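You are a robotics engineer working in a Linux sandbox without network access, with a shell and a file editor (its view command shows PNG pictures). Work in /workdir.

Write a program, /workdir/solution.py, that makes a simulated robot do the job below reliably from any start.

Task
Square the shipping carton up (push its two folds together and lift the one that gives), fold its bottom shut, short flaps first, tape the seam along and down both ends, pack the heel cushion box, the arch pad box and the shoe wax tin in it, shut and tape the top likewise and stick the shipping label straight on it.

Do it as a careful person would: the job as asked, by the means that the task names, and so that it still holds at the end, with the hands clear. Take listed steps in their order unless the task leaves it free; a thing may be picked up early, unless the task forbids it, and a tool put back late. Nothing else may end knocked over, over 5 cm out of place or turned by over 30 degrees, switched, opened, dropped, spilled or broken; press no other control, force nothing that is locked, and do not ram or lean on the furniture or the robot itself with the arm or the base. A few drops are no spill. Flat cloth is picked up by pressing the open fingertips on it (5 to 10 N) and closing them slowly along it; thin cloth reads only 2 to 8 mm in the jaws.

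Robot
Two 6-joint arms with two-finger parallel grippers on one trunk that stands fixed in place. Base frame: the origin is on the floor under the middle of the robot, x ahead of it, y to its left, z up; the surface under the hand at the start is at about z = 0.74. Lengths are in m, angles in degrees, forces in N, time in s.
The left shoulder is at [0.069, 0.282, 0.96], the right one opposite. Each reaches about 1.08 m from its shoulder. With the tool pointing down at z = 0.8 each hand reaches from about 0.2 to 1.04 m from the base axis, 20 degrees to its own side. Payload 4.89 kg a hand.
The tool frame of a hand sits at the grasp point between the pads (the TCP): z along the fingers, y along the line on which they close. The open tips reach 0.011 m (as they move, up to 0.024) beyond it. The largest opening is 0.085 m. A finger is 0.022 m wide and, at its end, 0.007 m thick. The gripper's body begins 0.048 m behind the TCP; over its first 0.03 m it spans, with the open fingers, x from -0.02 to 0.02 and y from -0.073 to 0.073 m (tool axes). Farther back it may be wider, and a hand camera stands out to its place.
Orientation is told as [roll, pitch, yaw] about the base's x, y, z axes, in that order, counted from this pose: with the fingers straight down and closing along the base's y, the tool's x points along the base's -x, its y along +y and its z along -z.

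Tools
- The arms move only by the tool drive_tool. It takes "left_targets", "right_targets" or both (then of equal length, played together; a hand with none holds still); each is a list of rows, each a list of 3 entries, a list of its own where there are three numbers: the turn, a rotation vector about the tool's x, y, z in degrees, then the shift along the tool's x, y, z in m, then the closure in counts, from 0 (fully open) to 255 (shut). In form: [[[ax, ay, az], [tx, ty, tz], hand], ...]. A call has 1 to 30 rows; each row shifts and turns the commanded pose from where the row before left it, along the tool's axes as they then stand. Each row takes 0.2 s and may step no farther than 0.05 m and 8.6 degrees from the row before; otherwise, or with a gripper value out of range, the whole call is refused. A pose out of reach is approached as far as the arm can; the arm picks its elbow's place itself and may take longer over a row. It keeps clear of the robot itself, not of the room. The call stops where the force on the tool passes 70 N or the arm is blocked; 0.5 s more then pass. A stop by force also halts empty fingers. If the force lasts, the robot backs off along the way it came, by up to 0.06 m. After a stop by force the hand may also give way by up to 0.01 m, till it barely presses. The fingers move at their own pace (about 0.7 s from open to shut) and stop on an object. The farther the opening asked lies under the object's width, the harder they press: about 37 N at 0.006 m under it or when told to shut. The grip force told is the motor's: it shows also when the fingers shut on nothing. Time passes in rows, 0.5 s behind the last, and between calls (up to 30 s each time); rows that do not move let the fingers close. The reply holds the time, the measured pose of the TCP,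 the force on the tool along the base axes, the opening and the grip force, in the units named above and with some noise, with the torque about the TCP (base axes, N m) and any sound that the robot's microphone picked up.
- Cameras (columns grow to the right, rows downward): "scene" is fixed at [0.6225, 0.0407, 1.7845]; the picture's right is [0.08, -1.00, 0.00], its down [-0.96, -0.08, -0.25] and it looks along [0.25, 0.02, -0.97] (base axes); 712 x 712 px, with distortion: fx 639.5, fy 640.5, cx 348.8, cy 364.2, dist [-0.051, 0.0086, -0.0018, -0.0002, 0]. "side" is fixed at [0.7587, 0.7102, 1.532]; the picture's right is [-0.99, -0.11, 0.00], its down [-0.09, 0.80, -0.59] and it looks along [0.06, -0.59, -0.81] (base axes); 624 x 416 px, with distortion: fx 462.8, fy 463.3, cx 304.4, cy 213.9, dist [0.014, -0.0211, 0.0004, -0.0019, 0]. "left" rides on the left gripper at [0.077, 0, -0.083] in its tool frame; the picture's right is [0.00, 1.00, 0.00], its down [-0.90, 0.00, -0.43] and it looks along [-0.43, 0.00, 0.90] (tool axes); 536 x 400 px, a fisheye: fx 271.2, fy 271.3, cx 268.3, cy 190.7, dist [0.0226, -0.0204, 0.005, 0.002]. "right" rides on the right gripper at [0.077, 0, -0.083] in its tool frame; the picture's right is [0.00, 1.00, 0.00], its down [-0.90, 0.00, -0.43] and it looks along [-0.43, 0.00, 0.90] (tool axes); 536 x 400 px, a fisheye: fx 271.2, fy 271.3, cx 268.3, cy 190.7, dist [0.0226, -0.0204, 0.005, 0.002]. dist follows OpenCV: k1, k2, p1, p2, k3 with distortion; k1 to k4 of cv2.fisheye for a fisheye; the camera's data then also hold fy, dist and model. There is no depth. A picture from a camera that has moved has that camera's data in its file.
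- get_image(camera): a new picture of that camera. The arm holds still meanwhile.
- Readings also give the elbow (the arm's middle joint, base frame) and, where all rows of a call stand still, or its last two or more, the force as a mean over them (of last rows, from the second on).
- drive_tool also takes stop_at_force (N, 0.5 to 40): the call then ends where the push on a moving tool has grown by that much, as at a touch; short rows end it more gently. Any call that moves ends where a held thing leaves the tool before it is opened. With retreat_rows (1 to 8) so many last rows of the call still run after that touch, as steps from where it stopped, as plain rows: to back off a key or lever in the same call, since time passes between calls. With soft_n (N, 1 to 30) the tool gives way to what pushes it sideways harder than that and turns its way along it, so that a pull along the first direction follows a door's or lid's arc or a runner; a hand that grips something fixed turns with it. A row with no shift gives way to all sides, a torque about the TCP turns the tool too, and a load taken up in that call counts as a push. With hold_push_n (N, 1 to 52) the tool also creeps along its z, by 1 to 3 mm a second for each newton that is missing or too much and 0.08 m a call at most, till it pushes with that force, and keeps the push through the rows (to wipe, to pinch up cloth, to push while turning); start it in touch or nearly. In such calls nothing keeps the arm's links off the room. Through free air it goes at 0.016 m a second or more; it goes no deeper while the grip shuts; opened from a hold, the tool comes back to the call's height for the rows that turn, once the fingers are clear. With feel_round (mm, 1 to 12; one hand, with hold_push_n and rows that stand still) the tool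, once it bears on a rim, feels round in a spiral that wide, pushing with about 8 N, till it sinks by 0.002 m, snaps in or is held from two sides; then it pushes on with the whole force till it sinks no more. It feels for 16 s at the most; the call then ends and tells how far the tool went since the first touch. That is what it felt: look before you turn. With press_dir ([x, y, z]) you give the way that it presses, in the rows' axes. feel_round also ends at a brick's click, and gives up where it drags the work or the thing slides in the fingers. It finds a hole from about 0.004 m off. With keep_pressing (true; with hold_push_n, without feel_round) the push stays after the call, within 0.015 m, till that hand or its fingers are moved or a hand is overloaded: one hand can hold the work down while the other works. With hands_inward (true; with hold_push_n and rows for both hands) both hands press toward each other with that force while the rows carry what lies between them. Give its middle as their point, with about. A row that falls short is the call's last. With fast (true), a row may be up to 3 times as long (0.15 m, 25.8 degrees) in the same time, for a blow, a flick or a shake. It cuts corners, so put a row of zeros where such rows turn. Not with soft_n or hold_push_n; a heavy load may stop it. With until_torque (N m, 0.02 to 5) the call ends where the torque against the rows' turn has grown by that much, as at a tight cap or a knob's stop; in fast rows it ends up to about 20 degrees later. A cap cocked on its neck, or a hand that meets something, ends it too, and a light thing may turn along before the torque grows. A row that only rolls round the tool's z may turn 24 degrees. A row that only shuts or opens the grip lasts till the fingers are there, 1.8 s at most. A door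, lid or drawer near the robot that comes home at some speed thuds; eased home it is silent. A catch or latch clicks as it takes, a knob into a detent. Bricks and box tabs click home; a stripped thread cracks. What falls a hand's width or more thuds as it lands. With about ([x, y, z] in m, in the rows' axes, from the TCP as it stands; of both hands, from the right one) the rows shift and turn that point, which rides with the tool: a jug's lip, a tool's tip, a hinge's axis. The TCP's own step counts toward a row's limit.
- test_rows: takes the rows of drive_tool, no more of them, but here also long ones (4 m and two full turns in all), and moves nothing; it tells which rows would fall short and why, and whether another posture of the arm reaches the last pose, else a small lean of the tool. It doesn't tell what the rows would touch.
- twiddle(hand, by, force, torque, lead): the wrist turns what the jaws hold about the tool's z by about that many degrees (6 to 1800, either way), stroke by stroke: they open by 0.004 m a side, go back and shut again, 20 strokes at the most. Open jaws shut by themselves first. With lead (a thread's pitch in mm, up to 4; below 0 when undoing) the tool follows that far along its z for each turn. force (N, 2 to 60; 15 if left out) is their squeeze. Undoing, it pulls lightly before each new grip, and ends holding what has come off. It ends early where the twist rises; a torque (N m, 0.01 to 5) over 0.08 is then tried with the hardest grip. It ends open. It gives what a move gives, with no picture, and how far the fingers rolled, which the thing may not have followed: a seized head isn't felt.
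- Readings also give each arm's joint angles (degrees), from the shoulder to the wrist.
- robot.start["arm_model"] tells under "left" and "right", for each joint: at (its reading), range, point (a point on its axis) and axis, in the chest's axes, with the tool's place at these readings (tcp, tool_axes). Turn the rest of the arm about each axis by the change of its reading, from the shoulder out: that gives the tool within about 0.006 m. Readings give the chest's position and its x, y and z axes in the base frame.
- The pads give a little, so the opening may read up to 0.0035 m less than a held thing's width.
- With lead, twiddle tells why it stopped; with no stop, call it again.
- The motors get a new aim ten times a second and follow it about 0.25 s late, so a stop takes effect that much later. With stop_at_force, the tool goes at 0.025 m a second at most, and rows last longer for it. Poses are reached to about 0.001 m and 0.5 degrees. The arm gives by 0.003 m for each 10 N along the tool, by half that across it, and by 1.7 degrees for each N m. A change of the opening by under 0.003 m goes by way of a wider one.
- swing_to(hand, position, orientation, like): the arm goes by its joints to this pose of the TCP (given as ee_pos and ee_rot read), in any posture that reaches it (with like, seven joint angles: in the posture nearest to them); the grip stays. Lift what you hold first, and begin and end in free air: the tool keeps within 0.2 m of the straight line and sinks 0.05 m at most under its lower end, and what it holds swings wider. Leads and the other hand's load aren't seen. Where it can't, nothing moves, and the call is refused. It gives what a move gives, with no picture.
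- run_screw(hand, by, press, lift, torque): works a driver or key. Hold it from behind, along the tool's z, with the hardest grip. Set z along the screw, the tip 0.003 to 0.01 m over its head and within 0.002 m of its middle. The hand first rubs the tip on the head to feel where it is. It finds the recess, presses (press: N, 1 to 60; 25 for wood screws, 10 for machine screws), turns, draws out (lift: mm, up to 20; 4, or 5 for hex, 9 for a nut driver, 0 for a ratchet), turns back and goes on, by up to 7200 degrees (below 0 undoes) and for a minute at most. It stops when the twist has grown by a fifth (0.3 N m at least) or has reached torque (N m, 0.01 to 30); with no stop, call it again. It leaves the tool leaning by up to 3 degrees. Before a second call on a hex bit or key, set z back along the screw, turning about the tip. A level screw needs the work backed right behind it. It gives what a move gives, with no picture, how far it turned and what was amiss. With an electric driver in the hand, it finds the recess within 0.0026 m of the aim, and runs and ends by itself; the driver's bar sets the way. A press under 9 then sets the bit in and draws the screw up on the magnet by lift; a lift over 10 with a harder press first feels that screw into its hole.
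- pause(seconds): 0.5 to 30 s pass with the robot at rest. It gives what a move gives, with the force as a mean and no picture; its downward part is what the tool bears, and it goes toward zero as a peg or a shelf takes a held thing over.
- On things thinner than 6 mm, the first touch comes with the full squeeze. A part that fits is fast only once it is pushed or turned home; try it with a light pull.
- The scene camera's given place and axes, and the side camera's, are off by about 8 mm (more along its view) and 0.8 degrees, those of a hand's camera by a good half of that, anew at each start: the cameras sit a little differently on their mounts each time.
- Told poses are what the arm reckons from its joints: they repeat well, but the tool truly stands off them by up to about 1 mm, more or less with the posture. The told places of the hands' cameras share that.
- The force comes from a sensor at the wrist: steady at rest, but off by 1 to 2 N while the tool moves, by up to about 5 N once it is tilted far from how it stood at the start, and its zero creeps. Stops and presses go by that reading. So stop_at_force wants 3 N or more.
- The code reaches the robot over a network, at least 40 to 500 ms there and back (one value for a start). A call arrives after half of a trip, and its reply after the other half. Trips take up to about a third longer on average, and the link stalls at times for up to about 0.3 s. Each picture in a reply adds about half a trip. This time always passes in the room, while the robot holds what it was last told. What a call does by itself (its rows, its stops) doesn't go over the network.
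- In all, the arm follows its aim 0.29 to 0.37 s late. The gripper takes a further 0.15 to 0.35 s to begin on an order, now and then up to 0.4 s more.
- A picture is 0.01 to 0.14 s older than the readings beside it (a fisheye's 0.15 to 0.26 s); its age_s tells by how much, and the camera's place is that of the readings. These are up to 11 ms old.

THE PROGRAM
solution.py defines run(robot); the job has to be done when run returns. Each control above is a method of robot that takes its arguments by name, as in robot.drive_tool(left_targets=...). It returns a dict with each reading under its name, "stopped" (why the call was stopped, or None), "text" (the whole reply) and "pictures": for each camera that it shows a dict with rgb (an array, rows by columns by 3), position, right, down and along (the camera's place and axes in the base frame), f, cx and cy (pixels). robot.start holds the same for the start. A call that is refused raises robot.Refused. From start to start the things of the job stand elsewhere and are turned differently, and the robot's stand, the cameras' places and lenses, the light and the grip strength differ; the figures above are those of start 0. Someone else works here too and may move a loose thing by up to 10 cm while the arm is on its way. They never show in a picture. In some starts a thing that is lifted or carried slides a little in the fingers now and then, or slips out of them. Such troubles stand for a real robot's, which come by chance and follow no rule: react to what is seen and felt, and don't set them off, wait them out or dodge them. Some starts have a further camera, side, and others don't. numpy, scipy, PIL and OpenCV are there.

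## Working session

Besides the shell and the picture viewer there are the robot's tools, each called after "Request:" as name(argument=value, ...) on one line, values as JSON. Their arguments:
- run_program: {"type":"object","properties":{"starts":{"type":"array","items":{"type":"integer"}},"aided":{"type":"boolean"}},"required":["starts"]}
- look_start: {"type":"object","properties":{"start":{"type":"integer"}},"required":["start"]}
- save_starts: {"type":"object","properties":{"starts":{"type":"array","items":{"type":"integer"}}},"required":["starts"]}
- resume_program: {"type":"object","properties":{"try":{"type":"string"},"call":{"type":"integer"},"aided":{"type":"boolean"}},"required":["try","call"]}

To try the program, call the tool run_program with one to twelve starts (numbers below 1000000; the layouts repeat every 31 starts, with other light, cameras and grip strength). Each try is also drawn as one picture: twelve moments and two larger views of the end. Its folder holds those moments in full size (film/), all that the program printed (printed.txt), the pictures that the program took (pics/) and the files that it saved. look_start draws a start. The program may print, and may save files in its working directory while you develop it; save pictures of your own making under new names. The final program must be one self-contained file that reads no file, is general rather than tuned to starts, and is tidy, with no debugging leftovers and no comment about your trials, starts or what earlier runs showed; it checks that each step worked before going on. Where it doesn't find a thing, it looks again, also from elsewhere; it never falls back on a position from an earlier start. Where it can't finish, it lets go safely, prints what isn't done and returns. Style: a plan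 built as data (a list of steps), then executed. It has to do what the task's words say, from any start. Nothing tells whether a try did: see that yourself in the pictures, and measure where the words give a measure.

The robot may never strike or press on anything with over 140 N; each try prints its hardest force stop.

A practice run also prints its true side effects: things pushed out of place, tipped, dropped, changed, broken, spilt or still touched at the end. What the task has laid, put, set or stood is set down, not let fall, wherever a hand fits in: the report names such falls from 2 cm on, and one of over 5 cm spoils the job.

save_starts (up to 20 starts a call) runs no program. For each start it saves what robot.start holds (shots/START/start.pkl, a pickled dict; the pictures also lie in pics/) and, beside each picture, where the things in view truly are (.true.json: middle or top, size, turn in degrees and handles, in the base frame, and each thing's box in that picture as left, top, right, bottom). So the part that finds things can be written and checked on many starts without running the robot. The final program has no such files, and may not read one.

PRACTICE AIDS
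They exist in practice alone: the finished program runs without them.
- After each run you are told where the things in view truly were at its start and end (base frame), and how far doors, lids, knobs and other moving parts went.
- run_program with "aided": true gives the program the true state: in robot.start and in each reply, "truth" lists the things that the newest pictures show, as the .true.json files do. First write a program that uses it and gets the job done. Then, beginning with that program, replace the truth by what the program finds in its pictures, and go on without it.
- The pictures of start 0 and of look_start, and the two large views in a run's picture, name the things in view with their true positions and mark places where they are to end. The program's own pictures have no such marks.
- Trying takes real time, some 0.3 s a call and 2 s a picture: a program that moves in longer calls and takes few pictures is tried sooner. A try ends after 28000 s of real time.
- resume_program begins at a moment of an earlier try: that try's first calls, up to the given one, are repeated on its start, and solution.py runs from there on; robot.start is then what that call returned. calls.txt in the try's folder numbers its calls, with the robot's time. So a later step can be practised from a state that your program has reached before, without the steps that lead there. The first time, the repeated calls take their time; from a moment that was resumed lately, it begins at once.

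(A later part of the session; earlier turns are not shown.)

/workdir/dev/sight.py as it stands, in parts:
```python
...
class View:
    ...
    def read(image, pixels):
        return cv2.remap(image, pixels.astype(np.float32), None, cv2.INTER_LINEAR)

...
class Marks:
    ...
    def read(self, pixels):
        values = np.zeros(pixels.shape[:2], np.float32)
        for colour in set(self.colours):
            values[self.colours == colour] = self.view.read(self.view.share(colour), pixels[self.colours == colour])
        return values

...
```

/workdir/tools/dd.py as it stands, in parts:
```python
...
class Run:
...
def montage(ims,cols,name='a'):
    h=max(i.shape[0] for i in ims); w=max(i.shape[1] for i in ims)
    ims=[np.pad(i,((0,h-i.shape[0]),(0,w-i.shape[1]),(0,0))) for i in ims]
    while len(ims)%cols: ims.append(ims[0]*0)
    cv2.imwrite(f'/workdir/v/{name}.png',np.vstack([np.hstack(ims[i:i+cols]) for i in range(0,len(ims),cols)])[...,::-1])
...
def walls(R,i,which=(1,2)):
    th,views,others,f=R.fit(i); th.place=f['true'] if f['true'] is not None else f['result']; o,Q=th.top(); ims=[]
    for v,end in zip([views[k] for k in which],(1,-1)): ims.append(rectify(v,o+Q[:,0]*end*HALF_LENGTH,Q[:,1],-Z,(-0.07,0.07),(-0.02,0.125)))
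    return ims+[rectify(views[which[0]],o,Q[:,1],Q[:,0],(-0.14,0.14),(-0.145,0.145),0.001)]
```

View /workdir/runs/043_start120/film.png

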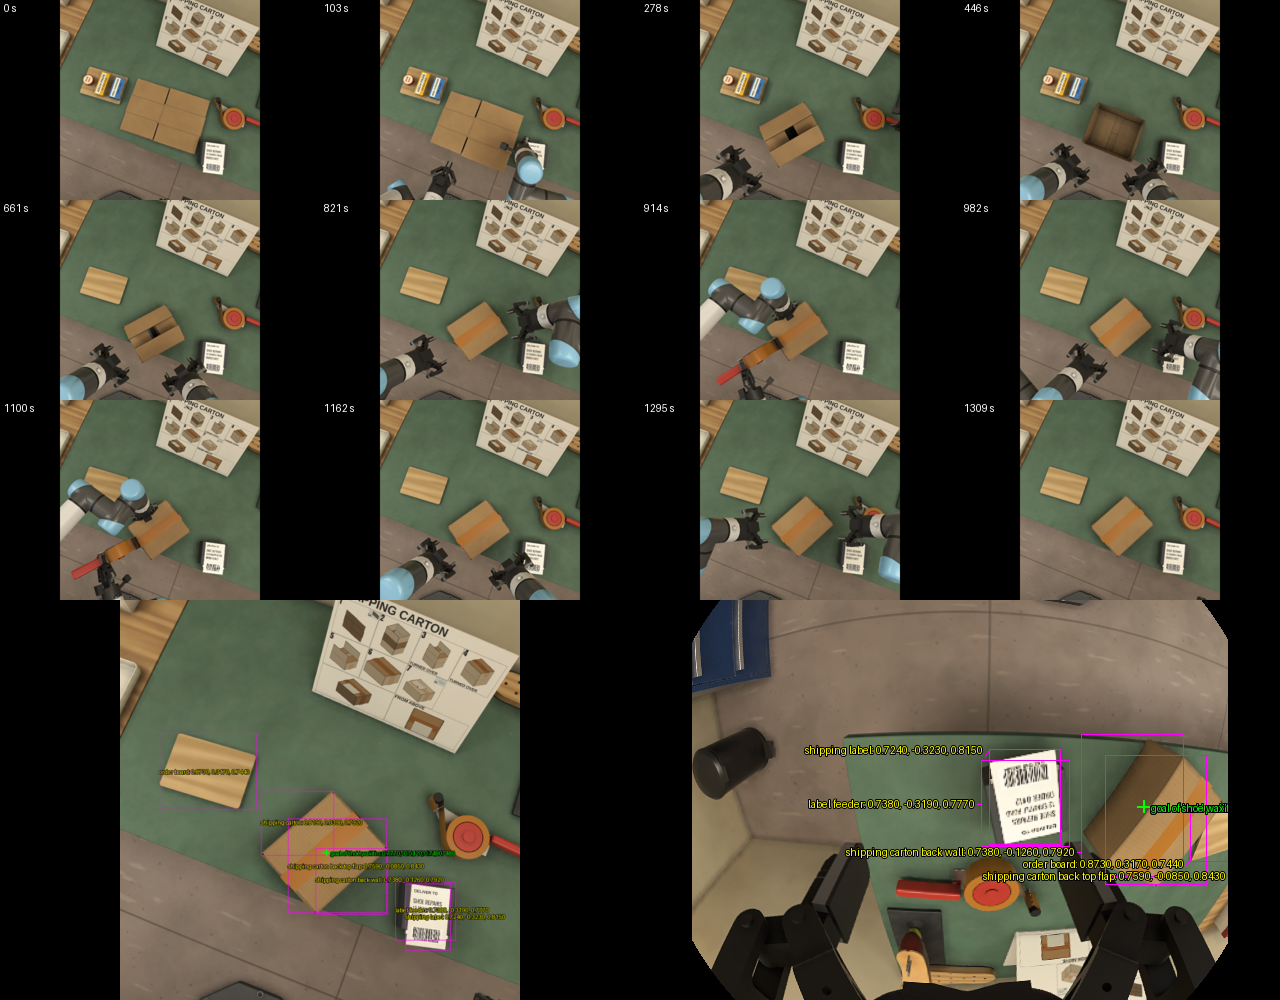

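```bash
cd /workdir; awk '/== step 19/{p=1} p' runs/043_start120/log.txt | cut -c1-200 | head -150
```

```text
== step 19 tape the top after call 299 rss 330
      choose [0.055, 0] 0.013
300 667.8 take:1506/tr/ap[19] |r 963 -452 847 F0.1 0.4 1.1 o55.3 T-0.10 0.02 0.01 g0
304 671.5 take:1508[2] |r 964 -445 808 F-0.5 0.5 1.2 o55.3 T-0.11 -0.08 -0.02 g0
305 674.4 take:1509[2] |r 964 -429 768 F-0.1 -0.3 1.4 o55.3 T0.00 -0.02 -0.01 g0
306 676.4 take:1510/gr[1] |r 964 -429 769 F-0.9 -0.8 0.9 o22.0 T-0.29 -0.02 -0.01 g42
307 678.2 take:1520[4] |r 954 -429 838 F-0.3 0.5 -0.5 o0.0 T-0.06 -0.03 -0.02 g28
FAILURE the tape gun has slipped out of the fingers [('tape', 1613), ('take_gun', 1578), ('take', 1521), ('check_hold', 1542), ('see_hold', 1532), ('feel_hold', 1527), ('require', 1996), ('require', 2
PRINT Trouble while trying to tape the top: the tape gun has slipped out of the fingers.
311 685.7 recover:1810/tr/fi[16] |r 785 -419 1049 F0.3 0.4 0.0 o85.1
   loc#58 tape gun 1016.1 -268.5 85.4 | sh 0.94 fm 35 n 122 fits 1 cpu 0.1
315 691.3 recover:1810/tr/fi[9] |l 680 130 1062 F-1.1 0.3 -0.2 o85.1 |r 721 -178 1062 F-0.1 -0.2 0.4 o85.1
   loc#59 carton 734.3 -19.0 49.0 88.2 132.8 50.5 270.0 | sh 0.94 fm 140 n 544 fits 5 cpu 0.8
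== step 19 tape the top after call 319 rss 330
      choose [0.055, 0] 0.011
320 701.4 take:1506/tr/ap[25] |r 967 -461 848 F-0.8 0.7 0.7 o55.3 T-0.12 -0.09 -0.03 g0
   loc#60 tape gun 1018.5 -272.0 84.7 | sh 0.86 fm 21 n 112 fits 1 cpu 0.1
324 705.3 take:1508[2] |r 967 -458 809 F-0.5 0.1 1.2 o55.3 T-0.06 -0.06 -0.03 g0
325 708.3 take:1509[2] |r 968 -442 768 F0.3 0.6 1.1 o55.3 T-0.13 0.05 -0.01 g0
326 710.0 take:1510/gr[1] |r 968 -442 769 F-0.5 -0.6 0.5 o22.0 T0.16 0.00 0.05 g42
327 711.8 take:1520[4] |r 959 -442 838 F-0.2 0.8 -3.7 o22.0 T-0.39 -0.09 -0.02 g42
   HELD#61 tape gun 1.0 -0.4 0.1 -0.1 share 1.00 firm 6 seen 20
330 715.9 tape:1614/tr/ap[5] |l 686 22 969 F-0.1 1.6 0.5 o85.1
   loc#62 carton 734.2 -19.0 49.4 88.2 132.8 50.5 270.0 | sh 0.94 fm 73 n 337 fits 1 cpu 0.1
334 721.0 tape:1616[9] |l 685 24 863 F1.0 -0.6 12.7 o66.9
335 728.1 tape:1620/tr[29] |r 895 -158 968 F-1.7 -0.6 -3.7 o22.0 T0.01 -0.02 -0.04 g42
   HELD#63 tape gun -0.4 -1.0 1.7 -0.2 share 1.00 firm 3 seen 20
338 731.8 tape:1622[4] |r 885 -150 967 F-1.3 -0.3 -3.8 o22.0 T0.04 -0.03 -0.05 g42
339 733.6 tape:1628[4] |r 875 -143 967 F-0.4 -1.5 -2.6 o22.0 T-0.17 -0.08 0.01 g42
340 735.2 tape:1628[3] |r 872 -141 967 F1.4 -3.7 -2.7 o22.0 T-0.49 -0.49 -0.01 g42 heard: rip
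341 736.8 tape:1628[3] |r 872 -140 967 F2.7 -3.2 -2.4 o22.0 T-0.56 -0.54 0.00 g42
342 739.0 tape:1632[6] |r 873 -140 990 F1.0 -2.2 -4.4 o22.0 T-0.34 -0.54 -0.10 g42 heard: rip
343 744.1 tape:1634[21] |r 805 -83 1032 F-1.3 -1.3 5.5 o22.0 T0.06 0.00 -0.08 g41 heard: rip
344 747.1 tape:1636[10] |r 741 -28 1032 F-2.0 -2.1 4.1 o22.0 T0.04 -0.14 0.02 g42 heard: rip
345 748.5 tape:1641[2] |l 658 46 894 F-0.1 1.3 -0.3 o85.1
346 752.0 tape:1642/tr[12] |l 784 40 902 F-0.5 0.3 0.4 o0.0
347 754.1 tape:1644[5] |l 783 40 870 F-1.3 0.1 7.4 o0.0
348 755.7 tape:1645[3] |l 783 40 870 F-3.0 0.7 14.8 o0.0
349 757.3 tape:1645[3] |l 783 40 869 F-4.1 0.4 18.8 o0.0
350 764.3 tape:1647[30] |r 525 157 899 F-0.9 -1.2 -1.1 o22.0 T-0.13 -0.11 0.09 g42 heard: rip, rip, rip
351 765.9 tape:1647[3] |r 520 162 892 F-1.4 -0.5 -1.0 o22.0 T-0.13 -0.14 0.01 g42
352 769.5 tape:1649[13] |r 508 172 872 F-7.4 3.4 5.0 o22.0 T-0.68 -0.73 -0.08 g42 heard: rip
353 771.7 tape:1654[6] |r 506 173 844 F-8.0 5.7 6.9 o24.3 T-1.01 -1.19 0.24 g42
354 776.1 tape:1657[17] |r 548 134 955 F-20.0 9.9 22.3 o25.3 T-1.00 -1.06 -0.53 g42
355 778.1 tape:1657[5] |r 560 123 973 F-23.6 11.7 32.4 o25.3 T-0.99 -0.91 -0.44 g42
356 779.9 tape:1657[4] |r 566 118 981 F-24.1 11.3 37.0 o25.3 T-1.08 -0.78 -0.49 g42
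357 781.5 tape:1657[3] |r 580 110 966 F-1.9 -0.7 -3.9 o22.0 T0.14 0.09 -0.04 g42
358 783.4 tape:1657[4] |r 589 103 970 F-1.7 -0.1 -4.3 o22.0 T0.19 0.05 -0.10 g41
359 785.1 tape:1657[4] |r 597 95 974 F-1.2 0.2 -3.4 o22.0 T0.06 0.16 -0.06 g42
360 786.9 tape:1657[4] |r 608 86 977 F-1.8 0.7 -4.5 o22.0 T0.16 0.02 -0.16 g42
361 788.9 tape:1657[5] |r 621 74 980 F-1.3 -0.5 -3.9 o22.0 T0.12 0.08 0.00 g42 heard: snap
362 791.3 tape:1660[7] |l 783 39 922 F0.0 -0.1 -0.2 o0.0 |r 599 94 980 F-1.1 -0.1 -3.7 o22.0 T0.10 0.08 -0.01 g42
== step 20 put the gun back after call 362 rss 330
363 798.8 put_back:1566/tr[30] |l 619 419 1082 F1.1 0.8 0.8 o85.1 |r 945 -430 899 F-0.6 -0.2 -2.8 o22.0
364 800.0 put_back:1566/tr[1] |l 619 419 1082 F0.7 1.2 0.5 o85.1 |r 954 -429 883 F0.1 -0.7 -2.7 o22.0
   HELD#64 tape gun 2.2 0.2 1.8 3.3 share 1.00 firm 6 seen 20
367 806.9 put_back:1568[5] |r 965 -431 792 F0.2 0.6 -2.9 o22.0
368 809.3 set_down:1553[12] |r 965 -431 771 F-0.5 0.6 -2.3 o22.0 STOP in row 8 (right hand): the force on the tool changed
369 811.0 set_down:1560/gr[1] |r 964 -432 772 F-0.3 -0.2 0.5 o55.7
370 812.6 put_back:1573[3] |r 964 -449 850 F0.6 0.6 0.4 o55.7
== step 21 check the top tape after call 370 rss 330
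371 819.4 check_tape:1676/tr[27] |l 619 77 1019 F0.1 1.7 1.0 o85.1 |r 810 -149 1019 F-0.3 -0.7 0.7 o85.1
   loc#65 carton 750.9 -29.1 55.0 88.0 90.0 88.5 270.0 | sh 0.88 fm 97 n 431 fits 4 cpu 0.7
376 825.0 check_tape:1676/tr[4] |l 676 102 1018 F-0.7 0.9 1.3 o85.1 |r 790 -174 1020 F-0.7 0.1 0.9 o85.1
   loc#66 carton 751.3 -28.7 54.9 87.8 90.0 88.4 270.0 | sh 0.91 fm 105 n 426 fits 4 cpu 0.6
381 830.8 check_tape:1676/tr[6] |l 610 23 1019 F0.8 3.2 1.1 o85.1 |r 752 -178 1019 F-0.5 -0.2 1.8 o85.1
   loc#67 carton 751.1 -28.5 55.2 88.8 88.9 89.2 270.0 | sh 0.88 fm 124 n 461 fits 4 cpu 0.6
FAILURE the tape does not cover the seam [('check_tape', 1686)]
   tape |16 40 -23 |13 43 -23 |12 47 -14 |18 47 5 |22 51 20 |27 51 16 |33 49 13 |- - 36 |- - 32 |- -0 - |- -0 - |- 1 - |- -1 - |- -3 - |- -0 - |- -3 - |- 0 - |- -0 - |- -2 - |- -3 - |- -1 -
PRINT Trouble while trying to check the top tape: the tape does not cover the seam.
387 837.7 recover:1810/tr/fi[5] |l 592 -42 1061 F0.9 2.7 1.0 o85.1 |r 806 -178 1062 F-0.2 0.7 0.7 o85.1
   loc#68 carton 750.8 -28.4 55.1 88.7 90.9 89.3 270.0 | sh 0.91 fm 132 n 475 fits 4 cpu 0.6
== step 19 tape the top after call 391 rss 347
      choose [0.055, 0] 0.014
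392 848.0 take:1506/tr/ap[28] |r 963 -452 848 F0.6 0.9 0.7 o55.3 T-0.16 0.08 0.03 g0
396 851.9 take:1508[2] |r 963 -447 809 F-0.3 0.8 1.2 o55.3 T-0.14 -0.04 0.01 g0
397 854.9 take:1509[2] |r 964 -430 769 F0.2 -0.2 0.1 o55.3 T0.03 -0.01 0.00 g0
398 856.6 take:1510/gr[1] |r 964 -430 769 F0.0 -0.2 0.7 o22.0 T0.19 -0.08 0.02 g42
399 858.4 take:1520[4] |r 954 -430 839 F-0.1 0.5 -3.2 o22.0 T-0.35 -0.08 0.00 g42
   HELD#70 tape gun 1.4 0.1 0.7 -0.0 share 1.00 firm 6 seen 20
402 862.6 tape:1614/tr/ap[6] |l 699 9 969 F0.4 1.5 0.9 o85.1
   loc#71 carton 751.9 -28.7 55.2 88.7 90.9 89.3 270.0 | sh 0.94 fm 65 n 199 fits 1 cpu 0.1
406 867.8 tape:1616[9] |l 698 9 864 F0.9 0.7 13.8 o66.3
407 875.1 tape:1620/tr[30] |r 932 -151 994 F-1.4 -0.6 -2.9 o22.0 T-0.09 0.05 -0.04 g42
408 876.3 tape:1620/tr[1] |r 926 -150 969 F-1.3 -0.4 -3.6 o22.0 T-0.01 0.00 -0.02 g42
   HELD#72 tape gun 0.4 -0.8 1.9 -0.8 share 1.00 firm 3 seen 20
411 879.9 tape:1622[4] |r 915 -144 969 F-1.3 -0.1 -3.6 o22.0 T0.03 -0.02 -0.07 g41
412 881.7 tape:1628[4] |r 906 -137 968 F-0.5 -1.0 -3.4 o22.0 T0.00 0.00 0.09 g42
413 883.3 tape:1628[3] |r 902 -136 968 F2.4 -2.8 -3.5 o22.0 T-0.28 -0.52 0.11 g42
414 884.8 tape:1628[3] |r 901 -135 969 F2.0 -3.3 -3.0 o22.0 T-0.44 -0.67 -0.04 g42 heard: rip
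415 887.0 tape:1632[6] |r 902 -135 992 F0.6 -2.5 -4.2 o22.0 T-0.33 -0.55 -0.08 g42 heard: rip
416 892.2 tape:1634[21] |r 829 -84 1032 F0.4 -1.1 4.9 o22.0 T0.02 -0.03 0.04 g41 heard: rip
417 895.2 tape:1636[10] |r 759 -36 1032 F-0.1 -0.7 3.3 o22.0 T0.07 -0.29 -0.01 g42 heard: rip
      choose [0, 15] 0.015
418 896.6 tape:1641[2] |l 670 28 894 F0.0 1.5 0.8 o85.1
419 900.1 tape:1642/tr[12] |l 796 34 902 F-0.4 0.6 1.0 o0.0 heard: rip
420 902.1 tape:1644[5] |l 795 34 870 F-3.3 1.4 7.5 o0.0
421 903.7 tape:1645[3] |l 795 34 870 F-3.9 1.4 14.1 o0.0
422 905.2 tape:1645[3] |l 795 34 869 F-4.9 1.7 17.5 o0.0
423 906.9 tape:1645[3] |l 795 34 869 F-5.8 2.0 21.8 o0.0
424 913.9 tape:1647[30] |r 525 128 900 F-1.5 -0.1 -1.1 o22.0 T-0.13 -0.05 -0.03 g42 heard: rip, rip, rip
425 915.5 tape:1647[3] |r 520 131 894 F-0.4 -1.1 -1.1 o22.0 T-0.11 -0.05 0.13 g42
426 919.0 tape:1649[13] |r 507 140 873 F-7.1 2.7 4.3 o22.0 T-0.54 -0.76 0.02 g42 heard: rip
427 921.2 tape:1654[6] |r 506 142 846 F-8.7 4.7 6.3 o24.3 T-0.82 -1.21 0.12 g42
428 925.8 tape:1657[18] |r 553 107 955 F-17.6 7.1 18.8 o25.6 T-0.80 -0.99 -0.46 g42
429 927.8 tape:1657[5] |r 566 97 973 F-21.6 9.2 28.9 o25.6 T-0.73 -0.88 -0.29 g42
430 929.5 tape:1657[4] |r 572 92 981 F-22.5 9.6 34.0 o25.6 T-0.90 -1.01 -0.42 g42
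431 931.1 tape:1657[3] |r 586 85 969 F-1.4 -0.1 -3.9 o22.0 T0.15 0.10 -0.07 g42
432 932.9 tape:1657[4] |r 595 79 972 F-1.5 -0.5 -3.6 o22.0 T0.09 0.13 -0.04 g42
433 934.6 tape:1657[4] |r 605 73 975 F-2.2 -0.1 -3.7 o22.0 T0.09 0.06 -0.14 g42
434 936.4 tape:1657[4] |r 616 64 978 F-2.2 -0.1 -3.7 o22.0 T0.09 0.06 -0.16 g41
435 938.3 tape:1657[5] |r 631 54 982 F-2.0 -0.1 -3.8 o22.0 T0.08 0.06 -0.13 g41 heard: snap
436 940.8 tape:1660[7] |l 796 34 921 F-0.5 -0.3 0.5 o0.0 |r 607 71 981 F-1.0 -0.3 -3.0 o22.0 T0.02 0.13 -0.03 g42
== step 20 put the gun back after call 436 rss 347
437 948.2 put_back:1566/tr[30] |l 620 420 1080 F-0.1 1.2 0.4 o84.7 |r 920 -433 935 F0.0 0.1 -2.5 o22.0
438 949.6 put_back:1566/tr[2] |l 620 420 1080 F0.3 0.8 0.4 o84.7 |r 954 -430 879 F0.1 1.0 -3.3 o22.0
   HELD#73 tape gun 2.4 0.0 2.5 -1.3 share 1.00 firm 7 seen 21
441 956.4 put_back:1568[5] |r 964 -433 789 F-0.6 0.5 -2.7 o22.0
442 958.8 set_down:1553[12] |r 964 -432 770 F-0.3 1.5 -2.1 o22.0 STOP in row 7 (right hand): the force on the tool changed
443 960.5 set_down:1560/gr[1] |r 964 -432 770 F-0.3 0.6 0.6 o55.7
444 962.1 put_back:1573[3] |r 962 -457 849 F-0.1 0.7 0.4 o55.7
== step 21 check the top tape after call 444 rss 347
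445 968.8 check_tape:1676/tr[27] |l 637 68 1019 F0.3 2.5 0.7 o84.7 |r 827 -157 1017 F-0.3 -0.8 1.0 o85.1
   SYNC right 0.2 1.9 -2.0 -0.3 0.2 0.1
   loc#74 carton 770.6 -37.4 61.0 88.0 90.0 88.2 270.0 | sh 0.88 fm 101 n 436 fits 4 cpu 0.7
450 974.5 check_tape:1676/tr[4] |l 696 93 1019 F-0.8 0.8 0.7 o84.7 |r 809 -182 1019 F-0.1 -0.1 0.2 o85.1
   loc#75 carton 770.9 -37.5 61.0 87.9 90.0 88.5 270.0 | sh 0.88 fm 110 n 427 fits 4 cpu 0.8
455 980.5 check_tape:1676/tr[6] |l 629 14 1019 F1.0 3.3 1.2 o84.7 |r 771 -188 1019 F-0.8 0.5 1.3 o85.1
   loc#76 carton 770.9 -37.3 61.0 88.7 89.4 88.8 270.0 | sh 0.89 fm 129 n 467 fits 4 cpu 0.7
FAILURE the tape does not cover the seam [('check_tape', 1686)]
   tape |19 38 -23 |14 43 -23 |15 46 -17 |16 50 3 |21 50 18 |23 51 14 |28 51 8 |- - 19 |- - 18 |- -4 - |- 0 - |- 3 - |- -3 - |- -2 - |- 0 - |- -1 - |- 3 - |- -3 - |- -1 - |- -2 - |- 0 -
PRINT Trouble while trying to check the top tape: the tape does not cover the seam.
461 989.1 recover:1810/tr/fi[12] |l 799 120 1062 F-0.8 0.0 0.7 o84.7 |r 825 -187 1062 F-0.1 0.2 0.8 o85.1
   loc#77 carton 770.5 -37.9 60.6 88.1 87.8 87.9 270.0 | sh 0.93 fm 151 n 478 fits 4 cpu 0.7
== step 19 tape the top after call 465 rss 347
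466 997.9 carry:1418/tr/ap[18] |l 625 40 811 F1.8 4.3 2.2 o50.0 |r 908 -126 814 F-1.0 -0.9 1.2 o50.3
   loc#78 carton 771.4 -37.9 60.9 88.1 87.8 87.9 270.0 | sh 0.84 fm 77 n 218 fits 1 cpu 0.1
471 1003.0 carry:1420[5] |l 652 25 811 F-9.9 12.9 1.8 o50.3 |r 882 -113 815 F12.0 -8.7 -0.3 o50.7
472 1006.8 carry:1423[14] |l 630 64 824 F-8.8 14.7 1.2 o50.3 |r 830 -114 828 F10.1 -10.8 -1.4 o50.7
473 1009.4 carry:1424[8] |l 610 81 810 F2.1 4.1 1.7 o50.0 |r 850 -129 812 F-2.1 0.2 1.0 o50.3
474 1014.6 carry:1425/tr/fi[19] |l 764 137 1062 F-0.4 1.0 0.4 o84.7 |r 789 -170 1061 F-0.3 -0.1 0.4 o85.1
   loc#79 carton 735.4 -21.0 49.2 87.7 86.9 88.4 270.0 | sh 0.91 fm 142 n 475 fits 4 cpu 0.8
      choose [0.055, 0] 0.014
479 1025.3 take:1506/tr/ap[28] |r 962 -454 848 F-1.0 1.0 0.8 o55.3 T-0.19 -0.14 -0.02 g0
483 1029.3 take:1508[3] |r 961 -445 809 F-0.5 0.6 1.1 o55.3 T-0.12 -0.05 -0.01 g0
484 1032.2 take:1509[2] |r 962 -430 769 F0.2 -0.2 0.3 o55.3 T0.00 0.01 0.01 g0
485 1034.0 take:1510/gr[1] |r 962 -430 770 F1.2 0.6 0.9 o22.0 T0.00 0.11 -0.06 g42
486 1036.0 take:1520[4] |r 953 -430 839 F-0.1 0.3 -3.5 o22.0 T-0.30 -0.10 -0.01 g42
   HELD#81 tape gun 1.4 0.2 0.3 -0.3 share 1.00 firm 6 seen 20
489 1040.8 tape:1614/tr/ap[9] |l 688 20 969 F0.3 1.8 1.4 o84.7
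```

```bash
cd /workdir; for s in 100 102 105 110 123 94 97 120; do echo "## $s"; grep -E "tape:16(28|34|36|47|49|52|54|57)" runs/043_start$s/log.txt | awk '{ $2=""; print }' | sed -e 's/heard: //' -e 's/tape://' | cut -c1-120 | awk '/:?1628/{ if(!f){print "--"}; f=1; last=$0; next} {if(f){print last}; f=0; print}' | tail -n 16; done | head -150
```

```text
## 100
150  1649[13] |r 502 240 956 F-8.7 8.8 -4.7 o22.0 T0.23 0.13 -1.04 g41 rip
151  1654[6] |r 502 241 928 F-6.5 7.1 -5.0 o22.0 T0.20 0.12 -1.03 g41 rip
152  1657[18] |r 552 198 1033 F-4.5 4.6 -5.7 o22.0 T0.20 0.03 -0.95 g41 rip
153  1657[6] |r 568 184 1048 F-5.5 6.7 -4.5 o22.0 T0.41 0.29 -0.77 g41
154  1657[4] |r 576 177 1054 F-9.3 8.7 -4.3 o22.0 T0.65 0.50 -0.80 g41 snap
--
321  1628[3] |r 875 -76 974 F0.6 -0.3 -4.4 o22.0 T-0.60 -0.74 -0.65 g41
323  1634[21] |r 807 -16 1040 F-2.6 2.3 4.7 o22.0 T-0.17 -0.09 -0.72 g41 rip, rip
324  1636[10] |r 743 39 1040 F-2.3 3.0 3.4 o22.0 T-0.24 -0.28 -0.75 g41 rip
330  1647[30] |r 526 232 900 F-3.1 5.1 -3.2 o22.0 T-0.05 -0.14 -1.00 g41 rip, rip, rip
331  1647[3] |r 521 236 894 F-3.5 5.7 -2.5 o22.0 T-0.14 -0.41 -1.08 g40
332  1649[13] |r 508 247 872 F-10.5 11.7 2.3 o22.0 T-0.57 -0.72 -1.05 g40 rip
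333  1654[6] |r 509 247 840 F-5.2 7.3 -4.8 o22.0 T0.19 0.14 -0.99 g41 rip
334  1657[18] |r 558 203 948 F-3.3 4.5 -5.5 o22.0 T0.12 0.00 -0.91 g41 rip
335  1657[6] |r 575 188 962 F-4.8 5.9 -5.1 o22.0 T0.27 0.36 -0.79 g41
336  1657[4] |r 583 181 969 F-8.1 8.2 -3.5 o22.0 T0.48 0.61 -0.78 g41 snap
## 102
150  1649[13] |r 496 130 955 F-1.1 4.4 -0.3 o22.1 T-0.02 0.63 0.47 g43 rip
151  1654[6] |r 496 130 927 F-0.6 3.0 -0.1 o22.1 T-0.07 0.68 0.40 g43 rip
152  1657[18] |r 546 88 1031 F3.7 0.5 -1.7 o22.1 T-0.06 0.56 0.37 g43 rip
153  1657[6] |r 563 74 1046 F1.9 1.5 -2.0 o22.1 T0.21 0.88 0.50 g43
154  1657[4] |r 571 68 1052 F-1.9 3.4 -0.7 o22.1 T0.31 1.25 0.43 g43 snap
--
321  1628[3] |r 874 -179 968 F8.5 -2.5 -1.4 o22.1 T-0.75 -0.25 0.58 g43 rip
323  1634[21] |r 807 -120 1033 F4.4 -0.9 6.9 o22.1 T-0.16 0.35 0.50 g42 rip, rip
324  1636[10] |r 742 -64 1032 F4.9 -0.1 6.0 o22.1 T-0.10 0.13 0.49 g43 rip
329  1647[30] |r 528 123 898 F3.2 -0.2 2.0 o22.1 T-0.44 0.36 0.32 g43 rip, rip, rip
330  1647[3] |r 523 128 892 F3.0 0.4 1.6 o22.1 T-0.35 0.24 0.32 g43
331  1649[13] |r 512 138 867 F-2.0 3.6 -0.2 o22.1 T-0.03 0.72 0.42 g42 rip
332  1654[6] |r 512 138 839 F-2.1 3.1 -0.3 o22.1 T-0.04 0.65 0.44 g43 rip
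333  1657[18] |r 561 95 943 F2.6 0.3 -1.8 o22.1 T-0.02 0.60 0.33 g44 rip
334  1657[6] |r 577 81 957 F1.1 2.5 -0.7 o22.1 T0.20 0.85 0.46 g43
335  1657[4] |r 585 74 963 F-0.7 3.5 -0.8 o22.1 T0.36 1.14 0.55 g43 snap
## 105
148  1647[30] |r 519 177 987 F-0.6 -1.6 1.7 o22.1 T-0.54 -0.02 0.17 g38 rip, rip, rip, rip
149  1647[3] |r 514 181 981 F-0.9 -2.0 1.2 o22.1 T-0.50 -0.07 0.19 g38
150  1649[13] |r 501 192 960 F-7.6 4.1 5.0 o22.1 T-0.76 -0.48 0.15 g38
151  1654[6] |r 503 190 928 F-0.8 -1.4 -2.4 o22.3 T-0.04 0.42 0.15 g38 rip
152  1657[18] |r 553 148 1032 F-1.0 -1.2 -2.9 o22.3 T0.01 0.34 0.08 g38 rip
153  1657[6] |r 570 134 1047 F-4.3 0.8 -2.0 o22.3 T0.16 0.66 0.02 g38 snap
--
319  1628[3] |r 874 -118 971 F3.3 -4.5 -1.9 o22.1 T-0.67 -0.40 0.16 g38
321  1634[21] |r 806 -59 1037 F0.3 -2.1 7.8 o22.1 T-0.11 0.14 0.10 g38 rip, rip
322  1636[10] |r 742 -3 1036 F-0.6 -1.9 6.8 o22.1 T-0.31 0.02 0.01 g38 rip
328  1647[30] |r 526 185 899 F-0.8 -1.9 0.7 o22.1 T-0.35 0.13 0.16 g38 rip, rip, rip, rip
329  1647[3] |r 521 189 893 F-0.6 -2.1 -0.1 o22.1 T-0.26 0.02 0.25 g38
330  1649[13] |r 508 200 871 F-6.5 4.2 6.3 o22.1 T-0.90 -0.58 0.21 g38 rip
331  1654[6] |r 509 199 840 F-2.2 0.5 -3.2 o22.1 T0.13 0.47 0.25 g38 rip
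332  1657[18] |r 559 156 945 F-1.3 -1.1 -2.7 o22.3 T0.13 0.41 0.20 g38
333  1657[6] |r 576 141 960 F-2.9 1.4 -3.0 o22.3 T0.36 0.69 0.21 g38 snap
## 110
150  1649[13] |r 498 183 957 F-3.4 2.7 -0.9 o22.1 T0.03 0.48 0.05 g41 rip
151  1654[6] |r 498 183 928 F-4.2 2.9 -0.8 o22.1 T0.04 0.49 0.11 g41 rip
152  1657[18] |r 548 141 1032 F0.8 -1.2 -2.0 o22.1 T0.01 0.40 0.17 g41 rip
153  1657[6] |r 565 127 1047 F-1.4 0.7 -2.4 o22.1 T0.27 0.58 0.08 g41
154  1657[4] |r 573 120 1053 F-3.5 2.2 -0.8 o22.1 T0.38 0.82 0.19 g41 snap
--
349  1628[3] |r 871 -131 968 F4.2 -4.5 -3.4 o22.1 T-0.58 -0.51 0.21 g40
351  1634[21] |r 804 -72 1034 F2.6 -2.3 8.0 o22.1 T-0.03 0.07 0.26 g41 rip
352  1636[10] |r 740 -16 1034 F2.0 -2.1 4.8 o22.1 T-0.14 0.02 0.22 g40 rip, rip
358  1647[30] |r 527 172 898 F1.7 -0.9 1.8 o22.1 T-0.42 0.02 0.20 g41 rip, rip, rip, rip
359  1647[3] |r 521 176 892 F1.9 -1.5 1.9 o22.1 T-0.41 -0.14 0.20 g40
360  1649[13] |r 508 187 866 F-3.2 2.9 -1.1 o22.1 T0.05 0.44 0.27 g41 rip
361  1654[6] |r 509 187 838 F-3.0 2.9 -1.3 o22.1 T0.05 0.45 0.26 g41 rip
362  1657[18] |r 558 144 942 F0.4 -0.7 -2.4 o22.1 T0.08 0.48 0.15 g41 rip
363  1657[6] |r 574 130 957 F-0.6 0.5 -3.0 o22.1 T0.38 0.62 0.29 g41
364  1657[4] |r 582 123 964 F-4.1 3.5 -0.4 o22.1 T0.59 0.87 0.36 g41 snap
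## 123
151  1649[13] |r 499 142 956 F0.3 10.9 -2.1 o22.0 T0.06 0.44 -0.45 g36 rip
152  1654[6] |r 499 142 928 F0.2 11.4 -2.4 o22.0 T0.06 0.41 -0.50 g37 rip
153  1657[18] |r 547 99 1031 F3.8 7.4 -3.6 o22.0 T-0.06 0.35 -0.46 g37 rip
154  1657[6] |r 564 85 1046 F1.6 9.4 -3.5 o22.0 T0.24 0.62 -0.40 g37
155  1657[4] |r 572 78 1052 F-0.9 11.2 -2.4 o22.0 T0.38 0.89 -0.26 g37 snap
--
322  1628[3] |r 872 -174 968 F7.2 4.0 -3.0 o22.0 T-0.77 -0.43 -0.26 g37 rip
324  1634[21] |r 805 -116 1033 F3.7 5.8 5.6 o22.0 T-0.27 0.21 -0.30 g37 rip
325  1636[10] |r 741 -60 1033 F3.9 6.2 5.1 o22.0 T-0.39 0.11 -0.34 g37 rip
331  1647[30] |r 525 126 899 F3.4 7.1 -1.2 o22.0 T-0.23 -0.02 -0.47 g37 rip, rip, rip, rip
332  1647[3] |r 520 130 892 F3.8 7.1 -0.7 o22.0 T-0.21 -0.01 -0.43 g36
333  1649[13] |r 508 140 868 F-1.6 12.4 -2.3 o22.0 T0.10 0.39 -0.43 g37 rip
334  1654[6] |r 508 140 839 F-0.5 11.4 -2.5 o22.0 T0.07 0.39 -0.51 g37 rip
335  1657[18] |r 558 98 943 F3.4 7.0 -3.4 o22.0 T-0.07 0.36 -0.47 g37 rip
336  1657[6] |r 574 84 957 F1.3 9.4 -3.4 o22.0 T0.18 0.75 -0.39 g37
337  1657[4] |r 582 77 964 F-2.0 11.1 -1.8 o22.0 T0.36 0.92 -0.31 g37 snap
## 94
136  1649[13] |r 494 234 957 F-10.6 9.0 -1.3 o22.0 T-0.01 0.63 -1.03 g34 rip
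137  1654[6] |r 495 234 929 F-8.8 7.5 -2.0 o22.0 T0.01 0.55 -0.97 g35 rip
138  1657[18] |r 545 192 1034 F-5.0 5.0 -3.4 o22.0 T-0.05 0.29 -0.94 g35 rip
139  1657[6] |r 561 178 1049 F-5.8 7.0 -3.0 o22.0 T0.06 0.57 -0.94 g35
140  1657[4] |r 569 172 1056 F-9.4 7.9 -2.1 o22.0 T0.25 0.83 -0.86 g34 snap
--
306  1628[3] |r 873 -78 968 F-0.7 1.7 -2.3 o22.0 T-0.80 -0.43 -0.81 g35 rip
308  1634[21] |r 806 -20 1034 F-3.6 4.5 6.8 o22.0 T-0.29 0.13 -0.92 g35 rip
309  1636[10] |r 742 35 1033 F-3.6 4.4 5.4 o22.0 T-0.32 -0.07 -0.90 g34 rip
315  1647[30] |r 526 222 899 F-5.2 5.1 -0.1 o22.0 T-0.31 0.10 -0.95 g34 rip, rip, rip
316  1647[3] |r 521 226 893 F-4.1 4.9 0.0 o22.0 T-0.29 0.11 -0.89 g35
317  1649[13] |r 508 237 868 F-11.2 9.5 -2.2 o22.0 T0.09 0.54 -0.94 g35 rip
318  1654[6] |r 508 237 840 F-8.6 7.8 -2.1 o22.0 T0.01 0.54 -0.99 g35 rip
319  1657[18] |r 558 194 943 F-5.9 4.7 -3.1 o22.0 T0.00 0.40 -0.91 g35 rip
320  1657[6] |r 574 180 958 F-7.4 7.4 -2.1 o22.0 T0.05 0.65 -0.99 g35
321  1657[4] |r 582 173 965 F-10.3 9.4 -1.0 o22.0 T0.29 0.92 -0.92 g35 snap
## 97
136  1649[13] |r 497 162 953 F-3.4 2.1 -3.5 o22.1 T0.20 0.34 0.21 g39 rip
137  1654[6] |r 497 162 925 F-1.3 0.2 -2.6 o22.1 T0.07 0.46 0.33 g39 rip
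138  1657[18] |r 546 121 1029 F0.9 -1.4 -4.2 o22.1 T0.20 0.29 0.33 g38 rip
139  1657[6] |r 563 108 1043 F-0.6 0.0 -3.7 o22.1 T0.34 0.62 0.38 g39
140  1657[4] |r 571 100 1049 F-2.2 1.7 -2.9 o22.1 T0.54 0.63 0.46 g39 snap
--
326  1628[3] |r 870 -150 967 F6.1 -4.8 -4.9 o22.1 T-0.44 -0.57 0.53 g39
328  1634[21] |r 805 -90 1033 F2.7 -2.2 7.0 o22.1 T0.08 0.10 0.39 g39 rip, rip
329  1636[10] |r 742 -34 1033 F2.2 -2.5 4.4 o22.1 T0.00 -0.06 0.42 g39 rip
336  1647[30] |r 532 158 898 F0.8 -0.7 -0.1 o22.1 T-0.29 0.02 0.23 g39 rip, rip, rip, rip
337  1647[3] |r 527 163 892 F0.7 -0.8 0.2 o22.1 T-0.26 0.00 0.23 g38 rip
338  1649[13] |r 515 174 867 F-5.8 5.5 -2.5 o22.1 T0.21 0.46 0.30 g39 rip
339  1654[6] |r 514 174 838 F-3.3 2.4 -2.3 o22.1 T0.14 0.48 0.35 g39 rip
340  1657[18] |r 562 131 942 F1.1 0.2 -3.7 o22.1 T0.22 0.40 0.29 g39 rip
341  1657[6] |r 578 117 956 F-0.6 0.7 -3.3 o22.1 T0.40 0.57 0.42 g38
342  1657[4] |r 586 109 962 F-3.6 3.8 -2.1 o22.1 T0.64 0.86 0.41 g39 snap
## 120
--
571  1628[3] |r 911 -134 968 F4.4 -3.5 -3.1 o22.0 T-0.49 -0.78 0.16 g42
573  1634[21] |r 838 -86 1033 F0.1 -1.2 3.3 o22.0 T0.18 -0.17 0.05 g41 rip
574  1636[10] |r 767 -39 1033 F-0.1 -1.9 4.8 o22.0 T-0.06 -0.18 0.08 g42 rip, rip
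580  1647[30] |r 530 118 900 F-0.7 -0.4 -1.7 o22.0 T-0.12 0.04 0.04 g42 rip, rip, rip
581  1647[3] |r 523 121 893 F-0.8 -0.4 -2.0 o22.0 T-0.02 -0.09 0.02 g41
582  1649[13] |r 511 130 873 F-6.5 2.8 3.8 o22.0 T-0.53 -0.86 -0.01 g41 rip
583  1654[6] |r 510 131 846 F-7.7 4.8 6.2 o24.3 T-0.77 -1.33 0.14 g42
584  1657[18] |r 558 97 955 F-17.4 6.9 19.0 o25.6 T-0.76 -1.08 -0.36 g42
585  1657[5] |r 571 88 973 F-21.9 8.1 29.0 o25.6 T-0.82 -0.91 -0.35 g42
586  1657[4] |r 578 84 981 F-20.7 9.6 32.3 o25.6 T-0.67 -1.17 -0.20 g42
587  1657[3] |r 583 80 986 F-21.4 8.2 36.3 o25.6 T-0.95 -1.00 -0.35 g42
588  1657[3] |r 597 74 972 F-1.4 -0.6 -3.6 o22.0 T0.08 0.11 -0.02 g42
589  1657[4] |r 606 68 975 F-1.6 -0.3 -4.6 o22.0 T0.17 0.00 -0.06 g42
590  1657[4] |r 618 59 978 F-1.3 -0.8 -3.7 o22.0 T0.07 0.09 0.01 g42
591  1657[5] |r 632 50 981 F-1.1 -0.4 -3.5 o22.0 T0.05 0.08 -0.02 g41
```

```bash
cd /workdir; cat /tmp/w.py; cat > /tmp/a.py <<'E'
exec(open('/workdir/tools/dd.py').read())
R=Run('043_start120')
ims=[]
for i in (65,74):
    ims+=walls(R,i)
montage(ims,3)
E
python3 /tmp/a.py
```

```text
exec(open('/workdir/tools/dd.py').read())
import re
ims=[]
for name in sys.argv[1:]:
    R=Run(name); L=open(R.dir+'/log.txt').read().split('\n')
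    idx=[int(re.search(r'loc#(\d+)',L[i-1])[1]) for i,l in enumerate(L) if l.startswith('   tape') and 'loc#' in L[i-1]]
    for i in idx[:2]: ims+=walls(R,i)
montage(ims,6)
```

View /workdir/v/a.png

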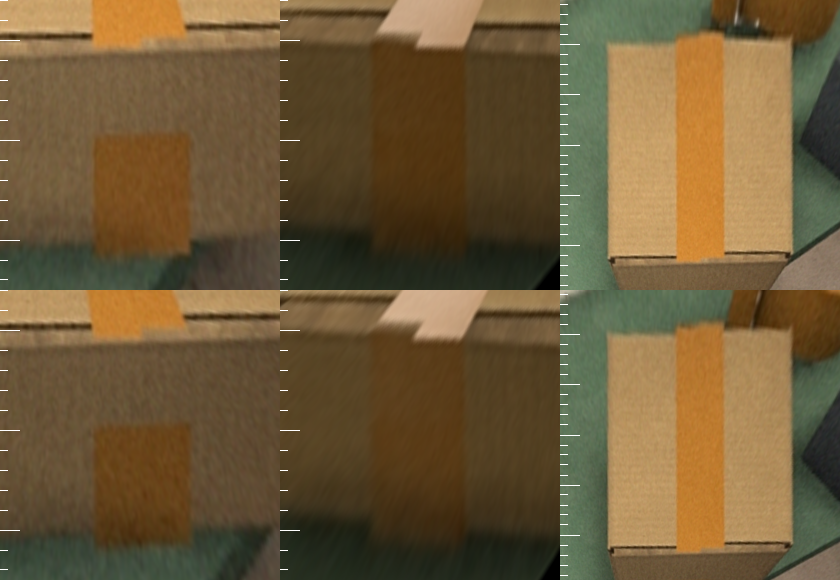

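```bash
cd /workdir; cat dev/sight.py | sed -n 1,260p
```

```text
# ------------------------------------------------------------------ shapes

BOARD, LENGTH, WIDTH, FLAP = 0.0035, 0.22, 0.18, 0.09
SHORT_HINGE, LONG_HINGE = 0.047, 0.051
HALF_LENGTH, HALF_WIDTH, HALF_HEIGHT = LENGTH / 2 + BOARD, WIDTH / 2 + BOARD, LONG_HINGE + BOARD / 2
LYING, BOTTOM_UP, TURNED, TOP_UP = 0, 90, 180, 270
FLAPS_OPEN, SHORT_FOLDED, LONG_FOLDED, FLAPS_SHUT = FLAP_STATES = (0, 0), (72, 0), (85, 50), (90, 90)
LABEL_LENGTH, LABEL_WIDTH, FEEDER_HEIGHT = 0.138, 0.092, 0.075
ORDER_BOARD = vec(0.15, 0.22, 0.009)
ROLL, HANDLE, GUN_HEIGHT = vec(-0.1063, 0.0623, 0), vec(-0.2324, 0.0346, 0), 0.029
SQUARE = np.array([[[-1, -1, z], [1, -1, z], [1, 1, z], [-1, 1, z]] for z in (-1, 1)]) / 2
ROUND = np.array([[[cosd(a), sind(a), z] for a in range(0, 360, 12)] for z in (-1, 1)]) / 2

Part = namedtuple('Part', 'corners colour outlined', defaults=(None, True))


def block(centre, size, R=EYE, form=SQUARE):
    return centre + (form * size) @ R.T


def placed(parts, origin, R):
    return [part._replace(corners=origin + part.corners @ R.T) for part in parts]


def all_corners(parts):
    return np.vstack([part.corners.reshape(-1, 3) for part in parts])


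def carton_parts(shear, bottom, top):
    """Walls and flaps round the carton's middle: x toward its top, y along it, z from front to back."""
    slant = vec(0, -cosd(shear), sind(shear))
    parts = []
    for sign in (-1, 1):
        for is_long, along, out, middle in ((0, slant, np.cross(slant, X), Y * LENGTH / 2), (1, Y, Z, slant * WIDTH / 2)):
            length, hinge = (LENGTH, LONG_HINGE) if is_long else (WIDTH, SHORT_HINGE)
            out, middle = sign * out, sign * (middle + out * BOARD / 2)
            parts.append(Part(block(middle, (2 * hinge, length + 0.002, BOARD), np.column_stack([X, along, out])), 'card'))
            for end, angles in ((-X, bottom), (X, top)):
                c, s = cosd(angles[is_long]), sind(angles[is_long])
                axes = np.column_stack([end * c - out * s, along, out * c + end * s])
                centre = middle + end * hinge + axes[:, 0] * FLAP / 2
                parts.append(Part(block(centre, (FLAP, length - 0.005, BOARD), axes), 'card'))
    return parts


class Thing:
    """Something on the bench: place is x, y, yaw and whatever else its shape depends on."""
    spread, grain, least_share = (0.05, 0.05, 30), 0.008, 0.6
    turns = np.arange(-90, 90, 12)

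    def __init__(self, name, *place):
        self.name, self.place = name, np.array(place or (0, 0, 0), float)
        self.elsewhere = []

    def foot(self):
        return vec(self.place[0], self.place[1], TABLE)

    def middle(self):
        return all_corners(self.parts()).mean(0)

    def axes(self):
        return yawed(self.place[2])

    def parts(self, place=None):
        place = self.place if place is None else place
        return placed(self.shape(*place[3:]), vec(place[0], place[1], TABLE), yawed(place[2]))

    def is_near(self, place, distance, angle):
        return np.linalg.norm(self.place[:2] - place[:2]) < distance and abs(wrap(self.place[2] - place[2])) < angle

    def other_shapes(self):
        """Its place with each other shape that it might have."""
        return []

    def shape_in_hand(self):
        return self.shape(*self.place[3:])

    def sidestep(self):
        """How the open fingers, once they are down beside it, move to where they grip it."""
        return np.zeros(3)


class Carton(Thing):
    """Its place goes on with the angle between its walls, those of its upper flaps, and how far it is tipped."""
    grain, least_share, turns = 0.012, 0.5, np.arange(-48, 49, 8)
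    opened, bottom_shut = False, False

    shear = property(lambda self: self.place[3])
    flaps = property(lambda self: self.place[4:6])
    tipped = property(lambda self: self.place[6])

    @property
    def spread(self):
        return (0.05, 0.05, 30, 3 if self.bottom_shut else 15 * self.opened) + (15 * self.is_standing(),) * 2

    def is_standing(self):
        return self.tipped in (BOTTOM_UP, TOP_UP)

    def shape(self, shear, short, long, tipped):
        bottom = (short, long) if tipped == BOTTOM_UP else (90 * self.bottom_shut,) * 2
        top = (short, long) if tipped == TOP_UP else (0, 0)
        return placed(carton_parts(shear, bottom, top), Z * self.height(shear, tipped), rot(Y, tipped))

    @staticmethod
    def height(shear, tipped):
        """How high the middle of its walls is over the bench."""
        return {BOTTOM_UP: LONG_HINGE + FLAP, TOP_UP: HALF_HEIGHT}.get(tipped, BOARD + WIDTH / 2 * sind(shear))

    def middle(self):
        return self.foot() + Z * self.height(self.shear, self.tipped)

    def front(self):
        """The middle of the wall on which it lies."""
        return self.foot() + self.axes()[:, 1] * WIDTH / 2 * cosd(self.shear)

    def sheared(self, shear):
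        """Its place with the walls at another angle."""
        foot = self.front() - self.axes()[:, 1] * WIDTH / 2 * cosd(shear)
        return np.r_[foot[:2], self.place[2], shear, self.place[4:]]

    def top(self):
        """Origin and axes of its upper face as it stands: x along the seam, y across it."""
        return self.middle() + Z * HALF_HEIGHT, yawed(self.place[2] + 90)

    def other_shapes(self):
        if self.is_standing():
            return [np.r_[self.place[:4], flaps, self.tipped] for flaps in FLAP_STATES if np.abs(self.flaps - flaps).max() > 15]
        return [self.sheared(shear) for shear in range(5, 100, 15) if self.opened and not self.bottom_shut]


class Article(Thing):
    """A box of the order; its place goes on with the height at which it stands."""
    least_share, play, most_turn, righting = 0.45, (0.02, 0.003, 0.01, 15), 25, 0

    def __init__(self, name, size, colour):
        super().__init__(name, 0, 0, 0, ORDER_BOARD[2])
        self.size, self.colour = np.array(size), 'printed ' + colour

    def shape(self, lift):
        return [Part(block(Z * (lift + self.size[2] / 2), self.size), self.colour)]


class Tin(Article):
    spread, turns = (0.05, 0.05), np.zeros(1)

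    def shape(self, lift):
        return [Part(block(Z * (lift + self.size[2] / 2), self.size, form=ROUND), self.colour),
                Part(block(Z * (lift + self.size[2]), (0.046, 0.046, 0.0004), form=ROUND), 'white')]


class OrderBoard(Thing):
    def shape(self):
        return [Part(block(Z * ORDER_BOARD[2] / 2, ORDER_BOARD), 'card')]


class Gun(Thing):
    """The tape gun on its side, placed by its roller: x toward its nose, y toward its blade."""
    turns, play, most_turn, righting = np.arange(-180, 180, 9), (0.01, 0.001, 0.001, 20), 8, 30

    def shape(self):
        return placed([Part(block(ROLL + 0.0266 * Z, (0.0726, 0.0726, 0.0004), form=ROUND), 'red'),
                       Part(block(HANDLE, (0.126, 0.0197, 0.0234)), 'red'),
                       Part(block(ROLL, (0.104, 0.104, 0.051), form=ROUND), None, False),
                       Part(block(vec(-0.02, 0.01, 0), (0.064, 0.044, 0.058)), None, False)], Z * GUN_HEIGHT, EYE)

    def shape_in_hand(self):
        return self.shape()[:1]

    def sidestep(self):
        """The fingers come up against the roll, which keeps the gun from tipping between them."""
        return self.axes()[:, 0] * 0.009


class Label(Thing):
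    """The shipping label; its place goes on with the height at which it lies."""
    turns = np.arange(-60, 61, 10)

    def shape(self, height):
        return [Part(block(Z * height, (LABEL_LENGTH, LABEL_WIDTH, 0.0004)), 'white')]


class Feeder(Label):
    """The label feeder, placed by the label that it holds out."""

    def shape(self, height):
        body = block(vec(0.014, 0, height / 2 - 0.0005), (0.118, 0.12, height - 0.001))
        return super().shape(height) + [Part(body, None, False)]


class Held(Thing):
    """A thing in a hand; its place is how far it has slid along the tool's axes and turned between the pads."""

    def __init__(self, thing, grasp, balls):
        super().__init__(thing.name, 0, 0, 0, 0)
        self.thing, self.pose, self.balls = thing, grasp, moved_balls(balls, *grasp.inverse())
        self.gripped, self.spread = placed(thing.shape_in_hand(), *grasp.inverse()), thing.play

    def load(self):
        """The room that it takes up, as balls in the tool frame."""
        return moved_balls(self.balls, self.place[:3], rot(Y, self.place[3]))

    def parts(self, place=None):
        place = self.place if place is None else place
        return placed(placed(self.gripped, place[:3], rot(Y, place[3])), self.pose.p, self.pose.R)

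    def other_shapes(self):
        return [vec(0, 0, 0, turn) for turn in (-25, 25, -50, 50)]

    def carrying(self, pose):
        """The hand's pose that brings the thing to where this pose would, had it not slid."""
        R = pose.R @ rot(Y, -np.clip(self.place[3], -self.thing.righting, self.thing.righting))
        return Pose(pose.p - R @ (self.place[:3] * (1, 0, 1)), R, pose.o)


# ------------------------------------------------------------------ vision

COLOURS = {'card': (1, 0.5, 0, -0.12, 0.3), 'red': (1, -0.4, 0, 0.05, 0.55), 'yellow': (-0.3, 1, 0, 0.47, 0.77),
           'blue': (-0.3, -1, 0, -0.15, 0.25), 'white': (0, -1, 1, -0.2, 0.3)}
MAT_TONE = vec(-0.3, 0.25, 0)
EDGE_BLEED = defaultdict(lambda: 0.55, {'printed red': -1.3})
CAMERA_SLACK = {'scene': (0.008, 0.8), 'left': (0.005, 0.5), 'right': (0.005, 0.5)}


def ramp(value, low, high):
    return np.clip((value - low) / (high - low), 0, 1)


def faces(corners):
    """Outward normals of a prism's sides, floor and lid, and a point of each."""
    low, high = corners
    edges = np.roll(low, -1, 0) - low
    lid = np.cross(edges[0], edges[1])
    normals, points = np.vstack([np.cross(edges, high[0] - low[0]), lid, lid]), np.vstack([low, low[0], high[0]])
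    return normals * np.sign(((points - corners.mean((0, 1))) * normals).sum(1))[:, None], points


def ray_depths(eye, rays, corners):
    """How far each ray goes before it meets a prism."""
    normals, points = faces(corners)
    closing = rays @ normals.T
    depth = ((points - eye) * normals).sum(1) / np.where(closing == 0, 1e-30, closing)
    enter, leave = np.where(closing < 0, depth, 0).max(1), np.where(closing < 0, np.inf, depth).min(1)
    return np.where(enter < leave, enter, np.inf)


class View:
    """A picture, its camera, and a mask of where the arms leave it free."""

    def __init__(self, name, picture, arms, fixes, mats):
        self.name, self.fixes, self.maps = name, fixes, {}
        self.told = np.array(picture['position']), np.array([picture[k] for k in ('right', 'down', 'along')])
        self.focus, self.centre = vec(picture['f'], picture.get('fy', picture['f'])), vec(picture['cx'], picture['cy'])
        self.fisheye = picture.get('model') == 'fisheye'
        self.dist = np.r_[picture.get('dist', []), np.zeros(5)]
        logs = np.log(cv2.GaussianBlur(np.asarray(picture['rgb'], np.float32), (0, 0), 0.8) + 4)
        self.tone = logs @ np.array([[1, 0, 0], [-1, 1, 1], [0, -1, 0]], np.float32)
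        self.free = self.mask(arms)
        if name not in mats:
```

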